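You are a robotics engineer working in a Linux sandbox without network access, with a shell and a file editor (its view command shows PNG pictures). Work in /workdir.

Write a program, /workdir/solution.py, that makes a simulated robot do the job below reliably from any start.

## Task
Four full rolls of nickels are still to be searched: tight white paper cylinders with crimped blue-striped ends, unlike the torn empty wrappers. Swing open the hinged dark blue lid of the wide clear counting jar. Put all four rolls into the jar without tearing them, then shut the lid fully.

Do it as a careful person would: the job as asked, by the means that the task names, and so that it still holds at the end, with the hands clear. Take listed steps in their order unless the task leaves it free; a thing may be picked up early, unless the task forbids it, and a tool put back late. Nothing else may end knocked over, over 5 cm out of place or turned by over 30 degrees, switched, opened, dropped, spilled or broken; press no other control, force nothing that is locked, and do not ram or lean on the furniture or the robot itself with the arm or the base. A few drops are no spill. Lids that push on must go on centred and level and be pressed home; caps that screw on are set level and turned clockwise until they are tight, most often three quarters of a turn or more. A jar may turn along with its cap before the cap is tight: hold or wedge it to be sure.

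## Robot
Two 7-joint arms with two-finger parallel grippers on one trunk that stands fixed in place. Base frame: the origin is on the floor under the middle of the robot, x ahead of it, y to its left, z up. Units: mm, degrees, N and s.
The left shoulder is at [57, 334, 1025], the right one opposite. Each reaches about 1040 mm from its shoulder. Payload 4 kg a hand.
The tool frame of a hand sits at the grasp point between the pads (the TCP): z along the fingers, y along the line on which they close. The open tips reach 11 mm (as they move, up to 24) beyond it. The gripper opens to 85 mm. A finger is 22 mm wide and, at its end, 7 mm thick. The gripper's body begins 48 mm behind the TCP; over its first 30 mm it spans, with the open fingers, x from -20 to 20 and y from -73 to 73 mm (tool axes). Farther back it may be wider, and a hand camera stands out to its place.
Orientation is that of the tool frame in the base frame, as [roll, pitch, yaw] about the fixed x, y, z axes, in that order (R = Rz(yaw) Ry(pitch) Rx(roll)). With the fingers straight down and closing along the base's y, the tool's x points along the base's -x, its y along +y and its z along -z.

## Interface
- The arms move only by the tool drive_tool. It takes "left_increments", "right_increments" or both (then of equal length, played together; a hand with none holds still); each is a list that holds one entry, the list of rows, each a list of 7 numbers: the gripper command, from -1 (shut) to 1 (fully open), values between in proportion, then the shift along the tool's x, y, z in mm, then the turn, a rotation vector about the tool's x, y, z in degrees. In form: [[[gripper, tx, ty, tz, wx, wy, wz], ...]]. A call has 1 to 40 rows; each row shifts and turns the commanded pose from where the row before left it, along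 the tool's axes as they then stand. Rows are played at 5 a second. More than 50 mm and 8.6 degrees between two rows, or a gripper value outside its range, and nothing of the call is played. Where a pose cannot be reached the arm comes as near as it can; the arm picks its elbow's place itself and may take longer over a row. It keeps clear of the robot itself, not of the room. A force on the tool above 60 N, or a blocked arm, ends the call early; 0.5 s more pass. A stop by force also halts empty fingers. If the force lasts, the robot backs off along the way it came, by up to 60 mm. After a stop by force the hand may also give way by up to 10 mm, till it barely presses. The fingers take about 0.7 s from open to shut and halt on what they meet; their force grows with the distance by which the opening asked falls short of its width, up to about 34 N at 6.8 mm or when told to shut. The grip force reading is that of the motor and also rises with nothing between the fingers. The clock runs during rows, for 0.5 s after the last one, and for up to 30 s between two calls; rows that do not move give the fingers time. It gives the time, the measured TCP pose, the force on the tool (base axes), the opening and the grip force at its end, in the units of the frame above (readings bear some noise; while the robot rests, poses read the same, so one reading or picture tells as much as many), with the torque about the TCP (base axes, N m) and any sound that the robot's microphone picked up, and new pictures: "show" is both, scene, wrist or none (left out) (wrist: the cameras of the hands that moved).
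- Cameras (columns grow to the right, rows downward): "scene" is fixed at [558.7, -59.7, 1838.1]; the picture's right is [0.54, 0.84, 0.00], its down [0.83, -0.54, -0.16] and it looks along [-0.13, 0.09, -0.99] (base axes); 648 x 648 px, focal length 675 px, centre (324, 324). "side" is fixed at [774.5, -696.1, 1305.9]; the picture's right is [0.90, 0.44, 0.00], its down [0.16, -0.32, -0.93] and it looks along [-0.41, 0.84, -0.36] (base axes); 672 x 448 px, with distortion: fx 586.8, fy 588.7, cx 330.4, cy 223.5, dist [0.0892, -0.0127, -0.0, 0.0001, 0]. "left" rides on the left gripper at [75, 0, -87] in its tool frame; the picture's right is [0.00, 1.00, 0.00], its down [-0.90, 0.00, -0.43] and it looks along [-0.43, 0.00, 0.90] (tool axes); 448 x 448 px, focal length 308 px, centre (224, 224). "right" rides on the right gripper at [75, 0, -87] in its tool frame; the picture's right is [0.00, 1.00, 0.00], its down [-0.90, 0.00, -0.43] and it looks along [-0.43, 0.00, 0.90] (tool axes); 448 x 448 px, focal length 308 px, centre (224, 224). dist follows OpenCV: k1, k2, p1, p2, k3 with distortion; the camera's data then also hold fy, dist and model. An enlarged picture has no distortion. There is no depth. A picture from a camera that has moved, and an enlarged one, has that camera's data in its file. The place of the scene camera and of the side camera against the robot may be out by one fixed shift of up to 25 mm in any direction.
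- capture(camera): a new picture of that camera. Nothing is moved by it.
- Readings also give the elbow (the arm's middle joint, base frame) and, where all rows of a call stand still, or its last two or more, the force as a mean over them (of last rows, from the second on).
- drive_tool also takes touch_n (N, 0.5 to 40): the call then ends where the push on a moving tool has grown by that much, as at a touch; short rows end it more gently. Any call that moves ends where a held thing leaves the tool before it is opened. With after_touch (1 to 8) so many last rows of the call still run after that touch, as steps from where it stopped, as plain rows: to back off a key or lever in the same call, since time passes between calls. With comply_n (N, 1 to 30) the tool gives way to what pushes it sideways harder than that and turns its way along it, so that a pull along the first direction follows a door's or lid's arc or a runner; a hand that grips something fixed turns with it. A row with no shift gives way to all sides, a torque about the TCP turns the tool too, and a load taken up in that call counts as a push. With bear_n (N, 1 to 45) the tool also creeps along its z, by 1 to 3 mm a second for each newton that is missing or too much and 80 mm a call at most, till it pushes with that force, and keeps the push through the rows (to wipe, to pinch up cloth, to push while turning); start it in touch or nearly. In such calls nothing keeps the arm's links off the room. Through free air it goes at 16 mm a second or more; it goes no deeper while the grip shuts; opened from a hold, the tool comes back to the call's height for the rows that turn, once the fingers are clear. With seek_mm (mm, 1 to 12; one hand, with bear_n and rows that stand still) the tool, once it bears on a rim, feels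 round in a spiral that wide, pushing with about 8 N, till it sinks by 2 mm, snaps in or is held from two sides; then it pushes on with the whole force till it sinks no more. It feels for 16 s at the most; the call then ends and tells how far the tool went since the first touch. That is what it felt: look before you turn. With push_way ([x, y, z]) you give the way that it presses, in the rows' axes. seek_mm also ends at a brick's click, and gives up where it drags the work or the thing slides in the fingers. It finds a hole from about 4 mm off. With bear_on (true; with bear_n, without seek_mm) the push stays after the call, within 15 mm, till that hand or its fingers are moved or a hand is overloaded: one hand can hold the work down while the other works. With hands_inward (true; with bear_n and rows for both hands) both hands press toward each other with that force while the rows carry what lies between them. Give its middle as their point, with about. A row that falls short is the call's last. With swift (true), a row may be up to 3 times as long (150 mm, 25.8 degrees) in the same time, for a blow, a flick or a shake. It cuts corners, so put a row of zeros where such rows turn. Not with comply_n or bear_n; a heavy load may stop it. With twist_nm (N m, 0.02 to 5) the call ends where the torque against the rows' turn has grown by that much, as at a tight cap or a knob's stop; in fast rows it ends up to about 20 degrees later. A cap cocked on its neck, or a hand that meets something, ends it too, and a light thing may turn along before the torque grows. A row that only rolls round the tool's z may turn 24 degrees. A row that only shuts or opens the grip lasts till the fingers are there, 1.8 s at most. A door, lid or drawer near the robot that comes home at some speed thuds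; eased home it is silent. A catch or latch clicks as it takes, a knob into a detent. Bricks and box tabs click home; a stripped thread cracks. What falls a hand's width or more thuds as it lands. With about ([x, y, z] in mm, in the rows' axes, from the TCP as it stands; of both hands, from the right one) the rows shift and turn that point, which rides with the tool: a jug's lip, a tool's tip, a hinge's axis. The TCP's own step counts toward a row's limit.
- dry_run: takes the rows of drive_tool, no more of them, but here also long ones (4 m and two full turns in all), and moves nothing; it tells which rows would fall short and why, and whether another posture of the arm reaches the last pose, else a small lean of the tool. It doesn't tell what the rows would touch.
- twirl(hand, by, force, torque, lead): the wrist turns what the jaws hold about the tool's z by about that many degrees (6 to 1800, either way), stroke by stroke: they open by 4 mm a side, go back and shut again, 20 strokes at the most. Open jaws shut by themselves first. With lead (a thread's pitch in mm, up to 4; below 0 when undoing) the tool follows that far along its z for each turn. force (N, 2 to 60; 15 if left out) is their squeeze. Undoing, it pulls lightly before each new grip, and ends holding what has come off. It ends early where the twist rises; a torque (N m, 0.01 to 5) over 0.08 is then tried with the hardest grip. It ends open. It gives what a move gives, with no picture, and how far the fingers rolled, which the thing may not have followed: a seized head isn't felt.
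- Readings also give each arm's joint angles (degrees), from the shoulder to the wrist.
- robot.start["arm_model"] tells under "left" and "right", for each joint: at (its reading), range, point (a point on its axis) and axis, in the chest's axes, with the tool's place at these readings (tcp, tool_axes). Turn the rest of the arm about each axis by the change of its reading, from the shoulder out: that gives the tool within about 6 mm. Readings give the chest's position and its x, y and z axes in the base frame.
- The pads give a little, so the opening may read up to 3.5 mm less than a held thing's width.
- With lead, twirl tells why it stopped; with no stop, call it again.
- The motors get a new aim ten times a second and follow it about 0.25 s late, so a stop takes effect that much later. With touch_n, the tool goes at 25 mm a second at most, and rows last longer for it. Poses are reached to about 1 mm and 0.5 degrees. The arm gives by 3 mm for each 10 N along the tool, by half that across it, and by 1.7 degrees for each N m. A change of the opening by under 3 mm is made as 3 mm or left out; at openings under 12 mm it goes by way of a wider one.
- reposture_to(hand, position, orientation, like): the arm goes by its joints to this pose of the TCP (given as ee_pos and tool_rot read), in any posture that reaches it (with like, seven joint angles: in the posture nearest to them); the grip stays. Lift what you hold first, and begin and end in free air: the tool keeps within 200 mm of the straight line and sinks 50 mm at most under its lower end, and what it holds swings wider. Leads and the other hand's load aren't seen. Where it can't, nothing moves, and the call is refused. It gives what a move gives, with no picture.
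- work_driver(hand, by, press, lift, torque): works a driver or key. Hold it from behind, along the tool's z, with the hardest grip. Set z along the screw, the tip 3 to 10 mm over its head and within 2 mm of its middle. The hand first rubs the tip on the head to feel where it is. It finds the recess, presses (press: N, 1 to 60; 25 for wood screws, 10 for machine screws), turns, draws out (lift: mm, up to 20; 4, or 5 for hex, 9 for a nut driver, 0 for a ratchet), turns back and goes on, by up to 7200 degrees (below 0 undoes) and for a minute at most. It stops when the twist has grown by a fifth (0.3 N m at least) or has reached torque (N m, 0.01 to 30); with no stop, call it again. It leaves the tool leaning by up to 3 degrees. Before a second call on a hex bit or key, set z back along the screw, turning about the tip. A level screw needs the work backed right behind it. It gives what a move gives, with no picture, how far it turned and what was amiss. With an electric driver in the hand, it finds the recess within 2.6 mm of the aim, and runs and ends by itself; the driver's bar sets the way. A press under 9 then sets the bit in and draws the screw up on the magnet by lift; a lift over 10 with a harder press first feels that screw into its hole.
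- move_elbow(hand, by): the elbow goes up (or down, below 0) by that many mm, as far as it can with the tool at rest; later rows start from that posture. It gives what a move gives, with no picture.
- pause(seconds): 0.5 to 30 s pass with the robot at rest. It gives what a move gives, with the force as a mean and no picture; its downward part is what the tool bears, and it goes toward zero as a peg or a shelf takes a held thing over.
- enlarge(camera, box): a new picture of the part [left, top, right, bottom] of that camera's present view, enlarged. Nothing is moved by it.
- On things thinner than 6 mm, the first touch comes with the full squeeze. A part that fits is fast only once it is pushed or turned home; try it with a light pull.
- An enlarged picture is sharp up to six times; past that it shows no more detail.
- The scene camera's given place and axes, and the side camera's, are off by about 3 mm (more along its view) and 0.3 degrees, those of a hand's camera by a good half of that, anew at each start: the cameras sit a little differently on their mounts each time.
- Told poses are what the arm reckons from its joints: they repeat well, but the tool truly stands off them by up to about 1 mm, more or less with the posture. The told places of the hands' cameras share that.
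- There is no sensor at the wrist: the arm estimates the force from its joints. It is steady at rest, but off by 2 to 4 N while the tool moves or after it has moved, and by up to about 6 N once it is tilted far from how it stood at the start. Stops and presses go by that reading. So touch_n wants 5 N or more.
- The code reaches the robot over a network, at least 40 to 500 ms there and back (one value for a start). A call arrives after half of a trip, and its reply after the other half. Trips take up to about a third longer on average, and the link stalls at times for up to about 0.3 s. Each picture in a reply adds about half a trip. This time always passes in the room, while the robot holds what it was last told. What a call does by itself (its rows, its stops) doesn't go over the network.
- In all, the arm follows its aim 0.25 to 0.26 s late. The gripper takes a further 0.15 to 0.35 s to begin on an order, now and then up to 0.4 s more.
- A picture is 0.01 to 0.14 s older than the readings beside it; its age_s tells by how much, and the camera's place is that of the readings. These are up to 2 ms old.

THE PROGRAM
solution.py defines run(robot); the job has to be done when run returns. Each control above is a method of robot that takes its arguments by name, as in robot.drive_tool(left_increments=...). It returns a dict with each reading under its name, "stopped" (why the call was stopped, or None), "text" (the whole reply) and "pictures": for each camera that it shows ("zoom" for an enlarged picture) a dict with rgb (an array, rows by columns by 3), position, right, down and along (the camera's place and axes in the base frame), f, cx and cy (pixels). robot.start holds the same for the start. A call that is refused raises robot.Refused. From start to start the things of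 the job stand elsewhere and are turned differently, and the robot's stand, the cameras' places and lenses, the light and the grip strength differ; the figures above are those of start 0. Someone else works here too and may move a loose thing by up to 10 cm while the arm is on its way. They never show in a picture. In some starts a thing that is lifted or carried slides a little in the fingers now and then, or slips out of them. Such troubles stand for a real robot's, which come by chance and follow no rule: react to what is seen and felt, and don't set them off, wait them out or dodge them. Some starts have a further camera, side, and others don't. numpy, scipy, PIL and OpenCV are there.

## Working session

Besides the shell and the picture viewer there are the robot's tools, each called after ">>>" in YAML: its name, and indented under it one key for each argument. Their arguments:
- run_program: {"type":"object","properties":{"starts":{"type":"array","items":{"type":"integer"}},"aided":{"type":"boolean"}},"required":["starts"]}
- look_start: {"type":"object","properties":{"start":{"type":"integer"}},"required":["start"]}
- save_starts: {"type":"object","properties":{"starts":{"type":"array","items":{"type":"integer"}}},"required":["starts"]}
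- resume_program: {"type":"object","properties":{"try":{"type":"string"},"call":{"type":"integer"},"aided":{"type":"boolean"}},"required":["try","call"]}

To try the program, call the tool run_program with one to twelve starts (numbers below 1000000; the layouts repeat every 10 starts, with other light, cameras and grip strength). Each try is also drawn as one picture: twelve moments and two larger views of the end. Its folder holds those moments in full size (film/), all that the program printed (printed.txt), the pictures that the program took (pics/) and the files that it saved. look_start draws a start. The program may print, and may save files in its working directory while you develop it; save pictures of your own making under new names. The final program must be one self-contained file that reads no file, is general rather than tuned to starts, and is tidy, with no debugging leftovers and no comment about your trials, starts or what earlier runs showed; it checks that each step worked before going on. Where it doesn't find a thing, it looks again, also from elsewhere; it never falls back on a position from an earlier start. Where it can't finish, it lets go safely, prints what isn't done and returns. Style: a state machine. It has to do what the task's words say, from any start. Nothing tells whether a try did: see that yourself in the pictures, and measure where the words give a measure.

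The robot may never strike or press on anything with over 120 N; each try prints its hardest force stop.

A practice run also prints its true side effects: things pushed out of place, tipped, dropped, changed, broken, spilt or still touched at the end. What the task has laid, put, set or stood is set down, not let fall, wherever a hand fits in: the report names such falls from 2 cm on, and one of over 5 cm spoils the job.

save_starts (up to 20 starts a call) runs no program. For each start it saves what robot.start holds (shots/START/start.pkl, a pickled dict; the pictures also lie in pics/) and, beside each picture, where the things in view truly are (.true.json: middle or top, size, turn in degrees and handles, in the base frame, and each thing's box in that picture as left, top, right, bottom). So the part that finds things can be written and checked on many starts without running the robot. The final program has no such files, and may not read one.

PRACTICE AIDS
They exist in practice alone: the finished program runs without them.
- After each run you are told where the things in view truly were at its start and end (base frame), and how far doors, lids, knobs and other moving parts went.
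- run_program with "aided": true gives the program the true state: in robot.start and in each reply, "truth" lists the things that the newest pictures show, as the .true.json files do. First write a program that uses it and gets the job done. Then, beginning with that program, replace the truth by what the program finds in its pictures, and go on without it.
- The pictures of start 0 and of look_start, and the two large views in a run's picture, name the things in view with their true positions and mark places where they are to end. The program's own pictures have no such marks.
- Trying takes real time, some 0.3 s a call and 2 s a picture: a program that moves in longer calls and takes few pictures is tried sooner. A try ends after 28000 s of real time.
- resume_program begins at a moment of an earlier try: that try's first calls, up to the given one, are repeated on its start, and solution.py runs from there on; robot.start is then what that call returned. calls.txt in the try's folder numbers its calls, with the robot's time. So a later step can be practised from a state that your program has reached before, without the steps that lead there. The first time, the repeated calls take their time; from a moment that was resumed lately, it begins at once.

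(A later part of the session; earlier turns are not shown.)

```bash
cd /workdir && for s in 10 13; do tr '\n' '|' < runs/014_start$s/log.txt | sed 's/  */ /g'; echo; echo; done
```

```text
> get_ready 0 0 r|> find_jar 6 15 r|> inspect_jar 7 15 r| jar [ 449.6 -128.8 762.1] 174.9 0.0 in 0 0 err [ 1.6 -0.8 2.1] tilt 0 []|> find_rolls 12 23 r| rolls [([582.0, 81.0], 'S'), ([713.0, 82.0], 'L'), ([583.0, 202.0], 'S'), ([718.0, 193.0], 'L')]|> open_lid 19 30 r|> inspect_jar 29 61 r| jar [ 450.4 -128.1 762.1] 175.8 110.0 in 0 0 err [ 1.4 -0.1 2.1] tilt 0 []|> inspect_roll 34 65 r| rolls [([581.0, 80.0], 'S'), ([713.0, 82.0], 'L'), ([583.0, 202.0], 'S'), ([718.0, 193.0], 'L')]|> take_roll 37 69 r| grasp right 0 [581.4 73.6 850.1 -0. -15. 450. ] 50.0 0.0|> put_in_jar 47 86 r|> inspect_jar 54 104 r| jar [ 449.8 -127.7 762.1] 175.5 110.0 in 1 1 err [0.8 0.3 2.1] tilt 0 [0]|> inspect_roll 59 108 r| rolls [([581.0, 200.0], 'S'), ([713.0, 82.0], 'L'), ([718.0, 193.0], 'L')]|> take_roll 63 114 r| grasp right 0 [579.9 193.9 850.1 -3.9 -14.5 435. ] 50.0 0.0|> put_in_jar 73 132 r|> inspect_jar 81 153 r| jar [ 450.9 -129.7 762.1] 175.2 110.0 in 2 2 err [ 1.9 -1.7 2.1] tilt 0 [0, 0]|> inspect_roll 85 156 r| rolls [([717.0, 189.0], 'L'), ([712.0, 80.0], 'L')]|> take_roll 89 162 r| grasp right 2 [700.2 79.8 793.3 -45. 0.1 -0.1] 50.0 0.4|> put_in_jar 99 179 r|> stand_up 99 179 r| STOP 103 stopped in row 16 (right hand): the force on the tool changed by as much as was asked; the commanded pose now lies on the row's line, as far along as the tool got|> inspect_roll 105 196 r| rolls [([651.0, 53.0], 'S'), ([717.0, 189.0], 'L')]|> take_roll 108 203 r| grasp left 0 [645.2 53.1 850.1 -15. 0. 360. ] 50.0 0.7|> put_in_jar 119 227 l|> inspect_jar 127 249 l| jar [ 450.6 -130.2 762.1] 175.8 110.0 in 3 3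 err [ 1.6 -2.2 2.1] tilt 0 [0, 0, 0]|> inspect_roll 131 251 l| rolls [([717.0, 190.0], 'L')]|> take_roll 135 258 l| grasp right 2 [705.5 190.3 793.3 -45. -0.2 0.2] 50.0 0.9|> put_in_jar 147 285 r|> stand_up 147 285 r| STOP 151 stopped in row 17 (right hand): the force on the tool changed by as much as was asked; the commanded pose now lies on the row's line, as far along as the tool got|> inspect_roll 154 303 r| rolls [([652.0, 154.0], 'S')]|> take_roll 158 310 r| grasp right 0 [646.8 151.1 850.1 -13. -7.5 390. ] 50.0 0.0|> put_in_jar 167 326 r|> inspect_jar 174 345 r| jar [ 451.1 -128.4 762.1] 175.3 110.0 in 4 4 err [ 2.1 -0.4 2.1] tilt 0 [0, 0, 0, 0]|> shut_lid 179 348 r|> inspect_jar 189 375 r| jar [ 450.4 -129. 762.1] 175.6 0.0 in 4 4 err [ 1.4 -1. 2.1] tilt 0 [0, 0, 0, 0]|> withdraw 193 379 r|Done: all four rolls are in the jar and its lid is shut.|

> get_ready 0 0 r|> find_jar 6 16 r|> inspect_jar 7 16 r| jar [410.1 -88.1 759.9] 276.1 0.0 in 0 0 err [ 2.1 -1.1 -0.1] tilt 0 []|> find_rolls 12 25 r| rolls [([483.0, 29.0], 'S'), ([620.0, 139.0], 'L'), ([614.0, 28.0], 'L'), ([484.0, 149.0], 'S')]|> open_lid 19 32 r|> inspect_jar 30 63 r| jar [410.5 -87.6 759.9] 275.6 110.0 in 0 0 err [ 2.5 -0.6 -0.1] tilt 0 []|> inspect_roll 34 65 r| rolls [([481.0, 28.0], 'S'), ([481.0, 148.0], 'S'), ([620.0, 139.0], 'L'), ([614.0, 28.0], 'L')]|> take_roll 38 73 r| grasp right 1 [478.9 34. 847.9 -3.9 14.5 465. ] 50.0 0.7|> put_in_jar 45 92 r|> inspect_jar 52 114 r| jar [408.7 -89.2 759.9] 276.5 110.0 in 1 1 err [ 0.7 -2.2 -0.1] tilt 0 [0]|> inspect_roll 56 118 r| rolls [([482.0, 148.0], 'S'), ([620.0, 139.0], 'L'), ([614.0, 28.0], 'L')]|> take_roll 60 123 r| grasp right 0 [476.1 151.3 847.9 -13. 7.5 330. ] 50.0 0.0|> put_in_jar 69 141 r|> inspect_jar 77 161 r| jar [408.8 -89.3 759.9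] 276.8 110.0 in 2 2 err [ 0.8 -2.3 -0.1] tilt 0 [0, 0]|> inspect_roll 82 165 r| rolls [([618.0, 140.0], 'L'), ([613.0, 29.0], 'L')]|> take_roll 86 172 r| grasp right 8 [594.2 29. 797.6 -12. 0. 179.9] 50.0 1.7|> put_in_jar 94 193 r|> stand_up 94 193 r| STOP 99 stopped in row 12 (right hand): the force on the tool changed by as much as was asked; the commanded pose now lies on the row's line, as far along as the tool got|> inspect_roll 102 215 r| rolls [([552.0, -10.0], 'S'), ([618.0, 140.0], 'L')]|> take_roll 106 221 r| grasp right 1 [555.1 -15.3 847.9 7.5 -13. 300. ] 50.0 0.1|> put_in_jar 115 238 r|> inspect_jar 121 255 r| jar [407.9 -89. 759.9] 275.9 110.0 in 3 3 err [-0.1 -2. -0.1] tilt 0 [0, 0, 0]|> inspect_roll 126 259 r| rolls [([618.0, 140.0], 'L')]|> take_roll 130 266 r| grasp right 2 [606.3 139.8 791.1 -45. 0.1 -0.2] 50.0 0.3|> put_in_jar 138 283 r|> stand_up 138 283 r| STOP 141 stopped in row 16 (right hand): the force on the tool changed by as much as was asked; the commanded pose now lies on the row's line, as far along as the tool got|> inspect_roll 143 299 r| rolls [([552.0, 131.0], 'S')]|> take_roll 147 307 r| grasp left 0 [546.6 127.7 847.9 -13. -7.5 390. ] 50.0 0.8|> put_in_jar 158 332 l|> inspect_jar 166 355 l| jar [408. -87. 759.9] 275.2 110.0 in 4 4 err [ 0. 0. -0.1] tilt 0 [0, 0, 0, 0]|> shut_lid 170 358 l|> inspect_jar 182 394 r| jar [410. -88.4 759.9] 276.0 0.0 in 4 4 err [ 2. -1.4 -0.1] tilt 0 [0, 0, 0, 0]|> withdraw 187 399 r|Done: all four rolls are in the jar and its lid is shut.|
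```

View /workdir/runs/014_start13/film.png

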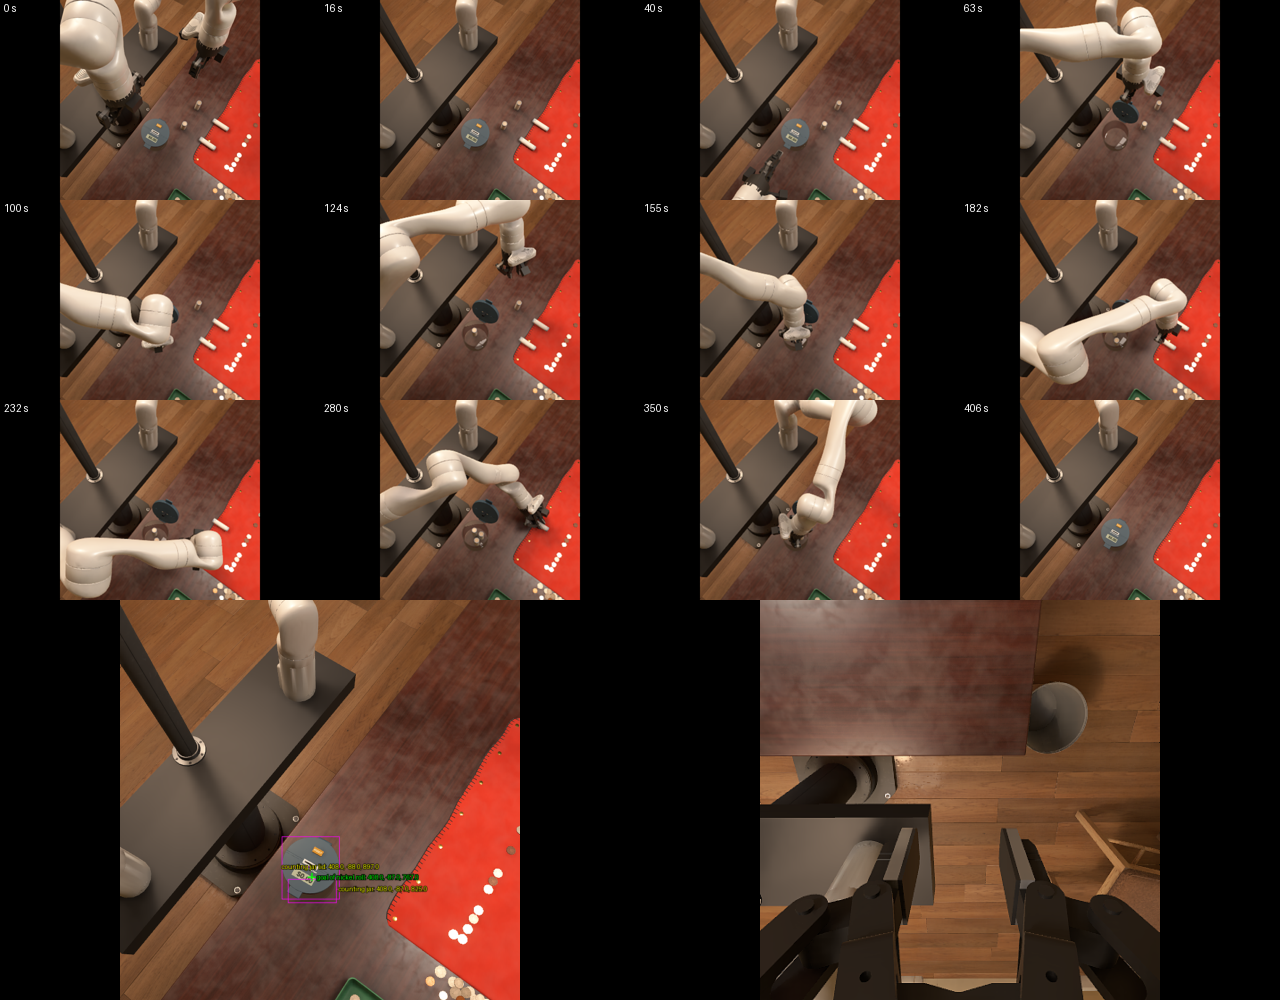

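>>> run_program:
  starts: [20,21,22,23,24,25,26,27,28,29,31,32]
  aided: true

```text
start 20: the program ran to its end; ended at 534 s after 290 calls; force stops 0; side effects: none; picture: runs/015_start20/film.png
truly, at the start (base frame, mm): counting jar lid middle [447.0, -128.0, 897.0], turned to -0.0 degrees (shut 0.0, open 110.0); nickel roll middle [710.0, 81.0, 774.0], turned -90.0 degrees; counting jar middle [448.0, -128.0, 825.0], turned -95.0 degrees; nickel roll middle [715.0, 191.0, 774.0], turned -90.0 degrees; nickel roll middle [580.0, 80.0, 800.0], turned -90.0 degrees; nickel roll middle [580.0, 200.0, 800.0], turned -90.0 degrees; jar reset button middle [478.0, -131.0, 904.0], slid to -0.0 (shut 0.0, open 2.0); crimped wrapper end middle [580.0, 200.0, 833.0], turned -90.0 degrees; crimped wrapper end middle [580.0, 80.0, 833.0], turned -90.0 degrees
truly, at the end (base frame, mm): counting jar lid middle [447.0, -128.0, 897.0], turned to -0.0 degrees (shut 0.0, open 110.0); nickel roll middle [467.0, -112.0, 804.0], turned -147.0 degrees; counting jar middle [448.0, -128.0, 825.0], turned -94.0 degrees; nickel roll middle [432.0, -142.0, 804.0], turned 45.0 degrees; nickel roll middle [433.0, -111.0, 804.0], turned -45.0 degrees; nickel roll middle [462.0, -144.0, 804.0], turned 150.0 degrees
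truly, parts that move: counting jar lid turns from 0 (shut) to 110 (open) degrees: -0 at the start, -0 to 110 on the way, -0 at the end; jar reset button slides from 0 (shut) to 2 (open) mm: -0 at the start, -0 to -0 on the way, -0 at the end; right coin feeler slides from 0 (shut) to 5 (open) mm: -0 at the start, -0 to -0 on the way, -0 at the end; left coin feeler slides from 0 (shut) to 5 (open) mm: -0 at the start, -0 to -0 on the way, -0 at the end; small loupe lens turns from 0 (shut) to -170 (open) degrees: -0 at the start, -0 to -0 on the way, -0 at the end
Done: all four rolls are in the jar and its lid is shut.

start 21: the program ran to its end; ended at 356 s after 182 calls; force stops 0; side effects: none; picture: runs/015_start21/film.png
truly, at the start (base frame, mm): counting jar lid middle [444.0, -137.0, 897.0], turned to -0.0 degrees (shut 0.0, open 110.0); nickel roll middle [660.0, -19.0, 774.0], turned -90.0 degrees; counting jar middle [444.0, -138.0, 825.0], turned -162.0 degrees; nickel roll middle [665.0, 91.0, 774.0], turned -90.0 degrees; nickel roll middle [530.0, -20.0, 800.0], turned -90.0 degrees; nickel roll middle [530.0, 100.0, 800.0], turned -90.0 degrees; jar reset button middle [453.0, -166.0, 904.0], slid to -0.0 (shut 0.0, open 2.0); crimped wrapper end middle [530.0, -20.0, 833.0], turned -90.0 degrees; crimped wrapper end middle [530.0, 100.0, 833.0], turned -90.0 degrees; crimped wrapper end middle [627.0, -19.0, 774.0], turned -90.0 degrees
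truly, at the end (base frame, mm): counting jar lid middle [444.0, -137.0, 897.0], turned to -0.0 degrees (shut 0.0, open 110.0); nickel roll middle [454.0, -118.0, 804.0], turned -45.0 degrees; counting jar middle [444.0, -138.0, 825.0], turned -162.0 degrees; nickel roll middle [434.0, -158.0, 804.0], turned -45.0 degrees; nickel roll middle [465.0, -150.0, 804.0], turned -120.0 degrees; nickel roll middle [424.0, -129.0, 804.0], turned 90.0 degrees; jar reset button middle [454.0, -167.0, 904.0], slid to -0.0 (shut 0.0, open 2.0)
truly, parts that move: counting jar lid turns from 0 (shut) to 110 (open) degrees: -0 at the start, -0 to 110 on the way, -0 at the end; jar reset button slides from 0 (shut) to 2 (open) mm: -0 at the start, -0 to -0 on the way, -0 at the end; right coin feeler slides from 0 (shut) to 5 (open) mm: -0 at the start, -0 to -0 on the way, -0 at the end; left coin feeler slides from 0 (shut) to 5 (open) mm: -0 at the start, -0 to -0 on the way, -0 at the end
Done: all four rolls are in the jar and its lid is shut.

start 22: the program ran to its end; ended at 434 s after 215 calls; force stops 0; side effects: none; picture: runs/015_start22/film.png
truly, at the start (base frame, mm): counting jar lid middle [457.0, -255.0, 897.0], turned to -0.0 degrees (shut 0.0, open 110.0); nickel roll middle [660.0, 31.0, 774.0], turned -90.0 degrees; counting jar middle [456.0, -255.0, 825.0], turned 79.0 degrees; nickel roll middle [665.0, 141.0, 774.0], turned -90.0 degrees; nickel roll middle [530.0, 30.0, 800.0], turned -90.0 degrees; nickel roll middle [530.0, 150.0, 800.0], turned -90.0 degrees; jar reset button middle [426.0, -250.0, 904.0], slid to -0.0 (shut 0.0, open 2.0); crimped wrapper end middle [530.0, 150.0, 833.0], turned -90.0 degrees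; crimped wrapper end middle [530.0, 30.0, 833.0], turned -90.0 degrees; crimped wrapper end middle [632.0, 141.0, 774.0], turned -90.0 degrees; crimped wrapper end middle [627.0, 31.0, 774.0], turned -90.0 degrees
truly, at the end (base frame, mm): counting jar lid middle [455.0, -255.0, 897.0], turned to -0.0 degrees (shut 0.0, open 110.0); nickel roll middle [441.0, -236.0, 804.0], turned -62.0 degrees; counting jar middle [454.0, -255.0, 825.0], turned 77.0 degrees; nickel roll middle [473.0, -241.0, 804.0], turned -150.0 degrees; nickel roll middle [468.0, -274.0, 804.0], turned -150.0 degrees; nickel roll middle [435.0, -268.0, 804.0], turned -2.0 degrees; left coin feeler middle [452.0, -266.0, 895.0], slid to -0.0 (shut 0.0, open 5.0); jar reset button middle [425.0, -248.0, 904.0], slid to -0.0 (shut 0.0, open 2.0); right coin feeler middle [457.0, -244.0, 895.0], slid to -0.0 (shut 0.0, open 5.0); crimped wrapper end middle [435.0, -268.0, 837.0], turned -2.0 degrees; crimped wrapper end middle [468.0, -274.0, 837.0], turned -150.0 degrees; crimped wrapper end middle [441.0, -236.0, 837.0], turned -62.0 degrees; crimped wrapper end middle [473.0, -241.0, 837.0], turned -150.0 degrees
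truly, parts that move: counting jar lid turns from 0 (shut) to 110 (open) degrees: -0 at the start, -0 to 110 on the way, -0 at the end; jar reset button slides from 0 (shut) to 2 (open) mm: -0 at the start, -0 to -0 on the way, -0 at the end; left coin feeler slides from 0 (shut) to 5 (open) mm: -0 at the start, -0 to -0 on the way, -0 at the end; right coin feeler slides from 0 (shut) to 5 (open) mm: -0 at the start, -0 to -0 on the way, -0 at the end
take_roll: the roll slipped out of the right hand
Done: all four rolls are in the jar and its lid is shut.

start 23: the program ran to its end; ended at 496 s after 208 calls; force stops 0; side effects: none; picture: runs/015_start23/film.png
truly, at the start (base frame, mm): counting jar lid middle [408.0, -88.0, 897.0], turned to -0.0 degrees (shut 0.0, open 110.0); nickel roll middle [610.0, 31.0, 774.0], turned -90.0 degrees; counting jar middle [408.0, -87.0, 825.0], turned 6.0 degrees; nickel roll middle [615.0, 141.0, 774.0], turned -90.0 degrees; nickel roll middle [480.0, 30.0, 800.0], turned -90.0 degrees; nickel roll middle [480.0, 150.0, 800.0], turned -90.0 degrees; jar reset button middle [405.0, -57.0, 904.0], slid to -0.0 (shut 0.0, open 2.0); crimped wrapper end middle [480.0, 150.0, 833.0], turned -90.0 degrees; crimped wrapper end middle [480.0, 30.0, 833.0], turned -90.0 degrees; crimped wrapper end middle [582.0, 141.0, 774.0], turned -90.0 degrees; crimped wrapper end middle [577.0, 31.0, 774.0], turned -90.0 degrees
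truly, at the end (base frame, mm): counting jar lid middle [408.0, -88.0, 897.0], turned to -0.0 degrees (shut 0.0, open 110.0); nickel roll middle [423.0, -64.0, 804.0], turned -45.0 degrees; counting jar middle [408.0, -87.0, 825.0], turned 6.0 degrees; nickel roll middle [395.0, -104.0, 804.0], turned 30.0 degrees; nickel roll middle [389.0, -74.0, 804.0], turned -105.0 degrees; nickel roll middle [426.0, -100.0, 804.0], turned -105.0 degrees
truly, parts that move: counting jar lid turns from 0 (shut) to 110 (open) degrees: -0 at the start, -0 to 110 on the way, -0 at the end; jar reset button slides from 0 (shut) to 2 (open) mm: -0 at the start, -0 to -0 on the way, -0 at the end; left coin feeler slides from 0 (shut) to 5 (open) mm: -0 at the start, -0 to -0 on the way, -0 at the end; right coin feeler slides from 0 (shut) to 5 (open) mm: -0 at the start, -0 to -0 on the way, -0 at the end
take_roll: the roll slipped out of the right hand
Done: all four rolls are in the jar and its lid is shut.

start 24: the program ran to its end; ended at 352 s after 175 calls; force stops 0; side effects: none; picture: runs/015_start24/film.png
truly, at the start (base frame, mm): counting jar lid middle [454.0, -236.0, 897.0], turned to -0.0 degrees (shut 0.0, open 110.0); nickel roll middle [660.0, -19.0, 774.0], turned -90.0 degrees; counting jar middle [455.0, -235.0, 825.0], turned -33.0 degrees; nickel roll middle [665.0, 91.0, 774.0], turned -90.0 degrees; nickel roll middle [530.0, -20.0, 800.0], turned -90.0 degrees; nickel roll middle [530.0, 100.0, 800.0], turned -90.0 degrees; jar reset button middle [471.0, -210.0, 904.0], slid to -0.0 (shut 0.0, open 2.0); crimped wrapper end middle [530.0, 100.0, 833.0], turned -90.0 degrees; crimped wrapper end middle [530.0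, -20.0, 833.0], turned -90.0 degrees
truly, at the end (base frame, mm): counting jar lid middle [454.0, -236.0, 897.0], turned to -0.0 degrees (shut 0.0, open 110.0); nickel roll middle [477.0, -229.0, 804.0], turned -116.0 degrees; counting jar middle [455.0, -235.0, 825.0], turned -33.0 degrees; nickel roll middle [435.0, -240.0, 804.0], turned -93.0 degrees; nickel roll middle [460.0, -259.0, 804.0], turned -136.0 degrees; nickel roll middle [450.0, -210.0, 804.0], turned 45.0 degrees; right coin feeler middle [464.0, -241.0, 895.0], slid to -0.0 (shut 0.0, open 5.0); left coin feeler middle [445.0, -229.0, 895.0], slid to -0.0 (shut 0.0, open 5.0); jar reset button middle [471.0, -210.0, 904.0], slid to -0.0 (shut 0.0, open 2.0); crimped wrapper end middle [460.0, -259.0, 837.0], turned -136.0 degrees; crimped wrapper end middle [435.0, -240.0, 837.0], turned -93.0 degrees; crimped wrapper end middle [477.0, -229.0, 837.0], turned -116.0 degrees
truly, parts that move: counting jar lid turns from 0 (shut) to 110 (open) degrees: -0 at the start, -0 to 110 on the way, -0 at the end; jar reset button slides from 0 (shut) to 2 (open) mm: -0 at the start, -0 to -0 on the way, -0 at the end; left coin feeler slides from 0 (shut) to 5 (open) mm: -0 at the start, -0 to -0 on the way, -0 at the end; right coin feeler slides from 0 (shut) to 5 (open) mm: -0 at the start, -0 to -0 on the way, -0 at the end
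Done: all four rolls are in the jar and its lid is shut.

start 25: the program ran to its end; ended at 477 s after 205 calls; force stops 0; side effects: none; picture: runs/015_start25/film.png
truly, at the start (base frame, mm): counting jar lid middle [487.0, -31.0, 897.0], turned to -0.0 degrees (shut 0.0, open 110.0); nickel roll middle [710.0, 31.0, 774.0], turned -90.0 degrees; counting jar middle [487.0, -32.0, 825.0], turned 165.0 degrees; nickel roll middle [715.0, 141.0, 774.0], turned -90.0 degrees; nickel roll middle [580.0, 30.0, 800.0], turned -90.0 degrees; nickel roll middle [580.0, 150.0, 800.0], turned -90.0 degrees; crimped wrapper end middle [580.0, 150.0, 833.0], turned -90.0 degrees; jar reset button middle [479.0, -61.0, 904.0], slid to -0.0 (shut 0.0, open 2.0); crimped wrapper end middle [580.0, 30.0, 833.0], turned -90.0 degrees; crimped wrapper end middle [682.0, 141.0, 774.0], turned -90.0 degrees
truly, at the end (base frame, mm): counting jar lid middle [488.0, -31.0, 897.0], turned to -0.0 degrees (shut 0.0, open 110.0); nickel roll middle [498.0, -54.0, 804.0], turned -33.0 degrees; counting jar middle [487.0, -33.0, 825.0], turned 165.0 degrees; nickel roll middle [476.0, -11.0, 804.0], turned -60.0 degrees; nickel roll middle [508.0, -21.0, 804.0], turned -90.0 degrees; nickel roll middle [468.0, -43.0, 804.0], turned 92.0 degrees
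truly, parts that move: counting jar lid turns from 0 (shut) to 110 (open) degrees: -0 at the start, -0 to 110 on the way, -0 at the end; jar reset button slides from 0 (shut) to 2 (open) mm: -0 at the start, -0 to -0 on the way, -0 at the end; right coin feeler slides from 0 (shut) to 5 (open) mm: -0 at the start, -0 to -0 on the way, -0 at the end; left coin feeler slides from 0 (shut) to 5 (open) mm: -0 at the start, -0 to -0 on the way, -0 at the end; small loupe lens turns from 0 (shut) to -170 (open) degrees: -0 at the start, -0 to -0 on the way, -0 at the end
put_in_jar: the roll slipped out of the left hand
Done: all four rolls are in the jar and its lid is shut.

start 26: the program ran to its end; ended at 712 s after 417 calls; force stops 0; side effects: none; picture: runs/015_start26/film.png
truly, at the start (base frame, mm): counting jar lid middle [521.0, -186.0, 897.0], turned to -0.0 degrees (shut 0.0, open 110.0); nickel roll middle [660.0, -19.0, 774.0], turned -90.0 degrees; counting jar middle [520.0, -187.0, 825.0], turned 130.0 degrees; nickel roll middle [665.0, 91.0, 774.0], turned -90.0 degrees; nickel roll middle [530.0, -20.0, 800.0], turned -90.0 degrees; nickel roll middle [530.0, 100.0, 800.0], turned -90.0 degrees; crimped wrapper end middle [530.0, 100.0, 833.0], turned -90.0 degrees; crimped wrapper end middle [530.0, -20.0, 833.0], turned -90.0 degrees; jar reset button middle [497.0, -206.0, 904.0], slid to -0.0 (shut 0.0, open 2.0)
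truly, at the end (base frame, mm): counting jar lid middle [521.0, -187.0, 897.0], turned to -0.0 degrees (shut 0.0, open 110.0); nickel roll middle [660.0, -19.0, 774.0], turned -90.0 degrees; counting jar middle [520.0, -188.0, 825.0], turned 129.0 degrees; nickel roll middle [497.0, -185.0, 804.0], turned 134.0 degrees; nickel roll middle [542.0, -190.0, 804.0], turned -30.0 degrees; nickel roll middle [523.0, -165.0, 804.0], turned -1.0 degrees; jar reset button middle [497.0, -207.0, 904.0], slid to -0.0 (shut 0.0, open 2.0)
truly, parts that move: counting jar lid turns from 0 (shut) to 110 (open) degrees: -0 at the start, -0 to 110 on the way, -0 at the end; jar reset button slides from 0 (shut) to 2 (open) mm: -0 at the start, -0 to -0 on the way, -0 at the end; right coin feeler slides from 0 (shut) to 5 (open) mm: -0 at the start, -0 to -0 on the way, -0 at the end; left coin feeler slides from 0 (shut) to 5 (open) mm: -0 at the start, -0 to -0 on the way, -0 at the end; large loupe lens turns from 0 (shut) to -170 (open) degrees: -145 at the start, -145 to -145 on the way, -145 at the end; small loupe lens turns from 0 (shut) to -170 (open) degrees: -0 at the start, -0 to -0 on the way, -0 at the end
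stand_up: the roll slipped out of the right hand
Not done: 3 of 4 rolls are known to be in the jar, and its lid is shut.

start 27: the program ran to its end; ended at 389 s after 193 calls; force stops 0; side effects: none; picture: runs/015_start27/film.png
truly, at the start (base frame, mm): counting jar lid middle [508.0, -67.0, 897.0], turned to -0.0 degrees (shut 0.0, open 110.0); nickel roll middle [710.0, 31.0, 774.0], turned -90.0 degrees; counting jar middle [507.0, -67.0, 825.0], turned 118.0 degrees; nickel roll middle [715.0, 141.0, 774.0], turned -90.0 degrees; nickel roll middle [580.0, 30.0, 800.0], turned -90.0 degrees; nickel roll middle [580.0, 150.0, 800.0], turned -90.0 degrees; jar reset button middle [480.0, -81.0, 904.0], slid to -0.0 (shut 0.0, open 2.0); crimped wrapper end middle [580.0, 150.0, 833.0], turned -90.0 degrees; crimped wrapper end middle [580.0, 30.0, 833.0], turned -90.0 degrees
truly, at the end (base frame, mm): counting jar lid middle [508.0, -67.0, 897.0], turned to -0.0 degrees (shut 0.0, open 110.0); nickel roll middle [500.0, -91.0, 804.0], turned -150.0 degrees; counting jar middle [507.0, -67.0, 825.0], turned 118.0 degrees; nickel roll middle [485.0, -60.0, 804.0], turned -15.0 degrees; nickel roll middle [529.0, -75.0, 804.0], turned -45.0 degrees; nickel roll middle [514.0, -46.0, 804.0], turned -30.0 degrees
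truly, parts that move: counting jar lid turns from 0 (shut) to 110 (open) degrees: -0 at the start, -0 to 110 on the way, -0 at the end; jar reset button slides from 0 (shut) to 2 (open) mm: -0 at the start, -0 to -0 on the way, -0 at the end; right coin feeler slides from 0 (shut) to 5 (open) mm: -0 at the start, -0 to -0 on the way, -0 at the end; left coin feeler slides from 0 (shut) to 5 (open) mm: -0 at the start, -0 to -0 on the way, -0 at the end; small loupe lens turns from 0 (shut) to -170 (open) degrees: -0 at the start, -0 to -0 on the way, -0 at the end
Done: all four rolls are in the jar and its lid is shut.

start 28: the program ran to its end; ended at 389 s after 183 calls; force stops 0; side effects: none; picture: runs/015_start28/film.png
truly, at the start (base frame, mm): counting jar lid middle [536.0, -217.0, 897.0], turned to -0.0 degrees (shut 0.0, open 110.0); nickel roll middle [660.0, 31.0, 774.0], turned -90.0 degrees; counting jar middle [536.0, -218.0, 825.0], turned 173.0 degrees; nickel roll middle [665.0, 141.0, 774.0], turned -90.0 degrees; nickel roll middle [530.0, 30.0, 800.0], turned -90.0 degrees; nickel roll middle [530.0, 150.0, 800.0], turned -90.0 degrees; crimped wrapper end middle [530.0, 150.0, 833.0], turned -90.0 degrees; crimped wrapper end middle [530.0, 30.0, 833.0], turned -90.0 degrees; jar reset button middle [533.0, -248.0, 904.0], slid to -0.0 (shut 0.0, open 2.0); crimped wrapper end middle [632.0, 141.0, 774.0], turned -90.0 degrees; crimped wrapper end middle [627.0, 31.0, 774.0], turned -90.0 degrees
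truly, at the end (base frame, mm): counting jar lid middle [536.0, -217.0, 897.0], turned to -0.0 degrees (shut 0.0, open 110.0); nickel roll middle [518.0, -234.0, 804.0], turned -25.0 degrees; counting jar middle [536.0, -219.0, 825.0], turned 173.0 degrees; nickel roll middle [550.0, -239.0, 804.0], turned 30.0 degrees; nickel roll middle [521.0, -200.0, 804.0], turned 45.0 degrees; nickel roll middle [555.0, -203.0, 804.0], turned -135.0 degrees; jar reset button middle [532.0, -248.0, 904.0], slid to -0.0 (shut 0.0, open 2.0); right coin feeler middle [525.0, -217.0, 895.0], slid to -0.0 (shut 0.0, open 5.0); left coin feeler middle [547.0, -220.0, 895.0], slid to -0.0 (shut 0.0, open 5.0)
truly, parts that move: counting jar lid turns from 0 (shut) to 110 (open) degrees: -0 at the start, -0 to 110 on the way, -0 at the end; jar reset button slides from 0 (shut) to 2 (open) mm: -0 at the start, -0 to -0 on the way, -0 at the end; right coin feeler slides from 0 (shut) to 5 (open) mm: -0 at the start, -0 to -0 on the way, -0 at the end; left coin feeler slides from 0 (shut) to 5 (open) mm: -0 at the start, -0 to -0 on the way, -0 at the end
Done: all four rolls are in the jar and its lid is shut.

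start 29: the program ran to its end; ended at 394 s after 209 calls; force stops 0; side effects: none; picture: runs/015_start29/film.png
truly, at the start (base frame, mm): counting jar lid middle [487.0, -18.0, 897.0], turned to -0.0 degrees (shut 0.0, open 110.0); nickel roll middle [660.0, 81.0, 774.0], turned -90.0 degrees; counting jar middle [488.0, -19.0, 825.0], turned -146.0 degrees; nickel roll middle [665.0, 191.0, 774.0], turned -90.0 degrees; nickel roll middle [530.0, 80.0, 800.0], turned -90.0 degrees; nickel roll middle [530.0, 200.0, 800.0], turned -90.0 degrees; jar reset button middle [505.0, -44.0, 904.0], slid to -0.0 (shut 0.0, open 2.0); crimped wrapper end middle [530.0, 80.0, 833.0], turned -90.0 degrees; crimped wrapper end middle [530.0, 200.0, 833.0], turned -90.0 degrees; nickel middle [680.0, -190.0, 765.0], turned -90.0 degrees; nickel middle [680.0, -217.0, 765.0], turned -40.0 degrees; crimped wrapper end middle [627.0, 81.0, 774.0], turned -90.0 degrees; nickel middle [680.0, -244.0, 765.0], turned 10.0 degrees; coin tray middle [695.0, -220.0, 773.0], turned -90.0 degrees
truly, at the end (base frame, mm): counting jar lid middle [488.0, -18.0, 897.0], turned to -0.0 degrees (shut 0.0, open 110.0); nickel roll middle [467.0, -14.0, 804.0], turned 12.0 degrees; counting jar middle [489.0, -19.0, 825.0], turned -148.0 degrees; nickel roll middle [482.0, -40.0, 804.0], turned -15.0 degrees; nickel roll middle [493.0, 4.0, 804.0], turned -75.0 degrees; nickel roll middle [508.0, -22.0, 804.0], turned -106.0 degrees
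truly, parts that move: counting jar lid turns from 0 (shut) to 110 (open) degrees: -0 at the start, -0 to 110 on the way, -0 at the end; jar reset button slides from 0 (shut) to 2 (open) mm: -0 at the start, -0 to -0 on the way, -0 at the end; right coin feeler slides from 0 (shut) to 5 (open) mm: -0 at the start, -0 to -0 on the way, -0 at the end; left coin feeler slides from 0 (shut) to 5 (open) mm: -0 at the start, -0 to -0 on the way, -0 at the end
take_roll: the roll slipped out of the right hand
Done: all four rolls are in the jar and its lid is shut.

start 31: the program ran to its end; ended at 419 s after 195 calls; force stops 0; side effects: none; picture: runs/015_start31/film.png
truly, at the start (base frame, mm): counting jar lid middle [444.0, -137.0, 897.0], turned to -0.0 degrees (shut 0.0, open 110.0); nickel roll middle [660.0, -19.0, 774.0], turned -90.0 degrees; counting jar middle [444.0, -138.0, 825.0], turned -162.0 degrees; nickel roll middle [665.0, 91.0, 774.0], turned -90.0 degrees; nickel roll middle [530.0, -20.0, 800.0], turned -90.0 degrees; nickel roll middle [530.0, 100.0, 800.0], turned -90.0 degrees; jar reset button middle [453.0, -167.0, 904.0], slid to -0.0 (shut 0.0, open 2.0); crimped wrapper end middle [530.0, 100.0, 833.0], turned -90.0 degrees; crimped wrapper end middle [530.0, -20.0, 833.0], turned -90.0 degrees
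truly, at the end (base frame, mm): counting jar lid middle [444.0, -137.0, 897.0], turned to -0.0 degrees (shut 0.0, open 110.0); nickel roll middle [456.0, -117.0, 804.0], turned -41.0 degrees; counting jar middle [444.0, -138.0, 825.0], turned -162.0 degrees; nickel roll middle [433.0, -160.0, 804.0], turned -45.0 degrees; nickel roll middle [465.0, -149.0, 804.0], turned -122.0 degrees; nickel roll middle [427.0, -128.0, 804.0], turned 90.0 degrees; jar reset button middle [453.0, -167.0, 904.0], slid to -0.0 (shut 0.0, open 2.0)
truly, parts that move: counting jar lid turns from 0 (shut) to 110 (open) degrees: -0 at the start, -0 to 110 on the way, -0 at the end; jar reset button slides from 0 (shut) to 2 (open) mm: -0 at the start, -0 to -0 on the way, -0 at the end; right coin feeler slides from 0 (shut) to 5 (open) mm: -0 at the start, -0 to -0 on the way, -0 at the end; left coin feeler slides from 0 (shut) to 5 (open) mm: -0 at the start, -0 to -0 on the way, -0 at the end
stand_up: the roll slipped out of the right hand
Done: all four rolls are in the jar and its lid is shut.

start 32: the program ran to its end; ended at 398 s after 194 calls; force stops 0; side effects: none; picture: runs/015_start32/film.png
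truly, at the start (base frame, mm): counting jar lid middle [457.0, -255.0, 897.0], turned to -0.0 degrees (shut 0.0, open 110.0); nickel roll middle [660.0, 31.0, 774.0], turned -90.0 degrees; counting jar middle [456.0, -255.0, 825.0], turned 79.0 degrees; nickel roll middle [665.0, 141.0, 774.0], turned -90.0 degrees; nickel roll middle [530.0, 30.0, 800.0], turned -90.0 degrees; nickel roll middle [530.0, 150.0, 800.0], turned -90.0 degrees; jar reset button middle [426.0, -250.0, 904.0], slid to -0.0 (shut 0.0, open 2.0); crimped wrapper end middle [530.0, 30.0, 833.0], turned -90.0 degrees; crimped wrapper end middle [530.0, 150.0, 833.0], turned -90.0 degrees
truly, at the end (base frame, mm): counting jar lid middle [456.0, -255.0, 897.0], turned to -0.0 degrees (shut 0.0, open 110.0); nickel roll middle [474.0, -243.0, 804.0], turned -119.0 degrees; counting jar middle [455.0, -255.0, 825.0], turned 80.0 degrees; nickel roll middle [442.0, -235.0, 804.0], turned -45.0 degrees; nickel roll middle [469.0, -273.0, 804.0], turned -152.0 degrees; nickel roll middle [436.0, -266.0, 804.0], turned 0.0 degrees; left coin feeler middle [453.0, -266.0, 895.0], slid to -0.0 (shut 0.0, open 5.0); jar reset button middle [426.0, -249.0, 904.0], slid to -0.0 (shut 0.0, open 2.0); right coin feeler middle [457.0, -243.0, 895.0], slid to -0.0 (shut 0.0, open 5.0); crimped wrapper end middle [436.0, -266.0, 837.0], turned 0.0 degrees; crimped wrapper end middle [469.0, -273.0, 837.0], turned -152.0 degrees; crimped wrapper end middle [442.0, -235.0, 837.0], turned -45.0 degrees; crimped wrapper end middle [474.0, -243.0, 837.0], turned -119.0 degrees
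truly, parts that move: counting jar lid turns from 0 (shut) to 110 (open) degrees: -0 at the start, -0 to 110 on the way, -0 at the end; jar reset button slides from 0 (shut) to 2 (open) mm: -0 at the start, -0 to -0 on the way, -0 at the end; left coin feeler slides from 0 (shut) to 5 (open) mm: -0 at the start, -0 to -0 on the way, -0 at the end; right coin feeler slides from 0 (shut) to 5 (open) mm: -0 at the start, -0 to -0 on the way, -0 at the end
Done: all four rolls are in the jar and its lid is shut.
```

```bash
cd /workdir; ls; ls runs | tail -20; cat runs/015_start26/log.txt | head -150
```

```text
__pycache__
base.py
build.sh
data.py
e1.py
e2.py
e3.py
e4.py
e5.py
log.txt
mon.py
mont.py
o1.txt
o3.txt
pics
rect.py
rect2.py
rect3.py
runs
shots
solution.py
src
start0
summ.py
t1.py
t2.py
t3.py
t4.py
t_depth.py
t_plan.py
t_plan2.py
v
013_start4
013_start5
013_start6
013_start7
013_start8
013_start9
014_start10
014_start13
015_start20
015_start21
015_start22
015_start23
015_start24
015_start25
015_start26
015_start27
015_start28
015_start29
015_start31
015_start32
> get_ready 0 0 r
> find_jar 6 15 r
> inspect_jar 7 15 r
   jar [ 517.8 -187.3  759.6] 39.7 0.0 in 0 0 err [-2.2 -0.3 -0.4] tilt 0 []
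> find_rolls 11 22 r
   rolls [([528.0, -20.0], 'S'), ([529.0, 99.0], 'S'), ([664.0, 89.0], 'L'), ([659.0, -21.0], 'L')]
> open_lid 15 29 r
> inspect_jar 25 58 l
   jar [ 519.2 -188.7  759.6] 39.4 110.0 in 0 0 err [-0.8 -1.7 -0.4] tilt 0 []
> inspect_roll 30 62 l
   rolls [([529.0, -21.0], 'S'), ([530.0, 99.0], 'S'), ([664.0, 89.0], 'L'), ([659.0, -21.0], 'L')]
> take_roll 34 67 l
   grasp left 0 [526.3 -16.  847.6  -7.5  13.  300. ] 50.0 0.0
> put_in_jar 43 84 l
> inspect_jar 50 103 l
   jar [ 519.9 -189.   759.6] 39.4 110.0 in 1 1 err [-0.1 -2.  -0.4] tilt 0 [0]
> inspect_roll 55 107 l
   rolls [([530.0, 98.0], 'S'), ([664.0, 89.0], 'L'), ([659.0, -21.0], 'L')]
> take_roll 59 113 l
   grasp right 0 [523.3  98.5 847.6 -15.    0.  360. ] 50.0 0.7
> put_in_jar 70 139 r
> inspect_jar 78 159 r
   jar [ 517.5 -187.6  759.6] 39.8 110.0 in 2 2 err [-2.5 -0.6 -0.4] tilt 0 [0, 0]
> inspect_roll 82 162 r
   rolls [([664.0, 89.0], 'L')]
> find_rolls 86 168 r
   rolls [([664.0, 90.0], 'L'), ([659.0, -21.0], 'L')]
> inspect_roll 90 175 r
   rolls [([664.0, 90.0], 'L')]
> find_rolls 94 182 r
   rolls [([664.0, 90.0], 'L')]
   cpu 20
> inspect_roll 173 297 l
   rolls [([666.0, 90.0], 'L'), ([659.0, -21.0], 'L')]
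> take_roll 177 302 l
   grasp right 2 [654.5  89.8 790.8 -45.   -0.2   0.3] 50.0 1.0
> put_in_jar 189 330 r
> stand_up 189 330 r
   STOP 190 stopped in row 27 (right hand): the held thing left the tool; the commanded pose is now the measured one
stand_up: the roll slipped out of the right hand
> recover 190 336 r
> inspect_jar 192 343 r
   jar [ 518.2 -186.9  759.6] 39.5 110.0 in 2 2 err [-1.8  0.1 -0.4] tilt 0 [0, 0]
> inspect_roll 197 348 r
   rolls [([659.0, -21.0], 'L')]
> find_rolls 201 354 r
   rolls [([577.0, 89.0], 'L')]
   cpu 19
> inspect_roll 277 465 l
   rolls [([578.0, 90.0], 'L')]
> take_roll 281 470 l
   grasp right 2 [569.1  97.3 790.8 -35.5  27.7 -37.9] 50.0 1.0
> put_in_jar 292 496 r
> stand_up 292 496 r
   STOP 295 stopped in row 12 (right hand): the force on the tool changed by as much as was asked; the commanded pose now lies on the row's line, as far along as the tool got
> inspect_roll 297 511 r
   rolls [([575.0, 77.0], 'S')]
> take_roll 300 516 r
   grasp right 1 [578.5  71.1 847.6   7.5 -13.  300. ] 50.0 0.1
> put_in_jar 311 536 r
> inspect_jar 318 554 r
   jar [ 518.1 -187.1  759.6] 39.5 110.0 in 3 3 err [-1.9 -0.1 -0.4] tilt 0 [0, 0, 0]
> find_rolls 323 559 r
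   rolls []
   cpu 18
> shut_lid 400 669 l
> inspect_jar 410 699 l
   jar [ 518.8 -189.3  759.6] 39.6 0.0 in 3 3 err [-1.2 -1.3 -0.4] tilt 0 [0, 0, 0]
> withdraw 415 704 l
Not done: 3 of 4 rolls are known to be in the jar, and its lid is shut.
```

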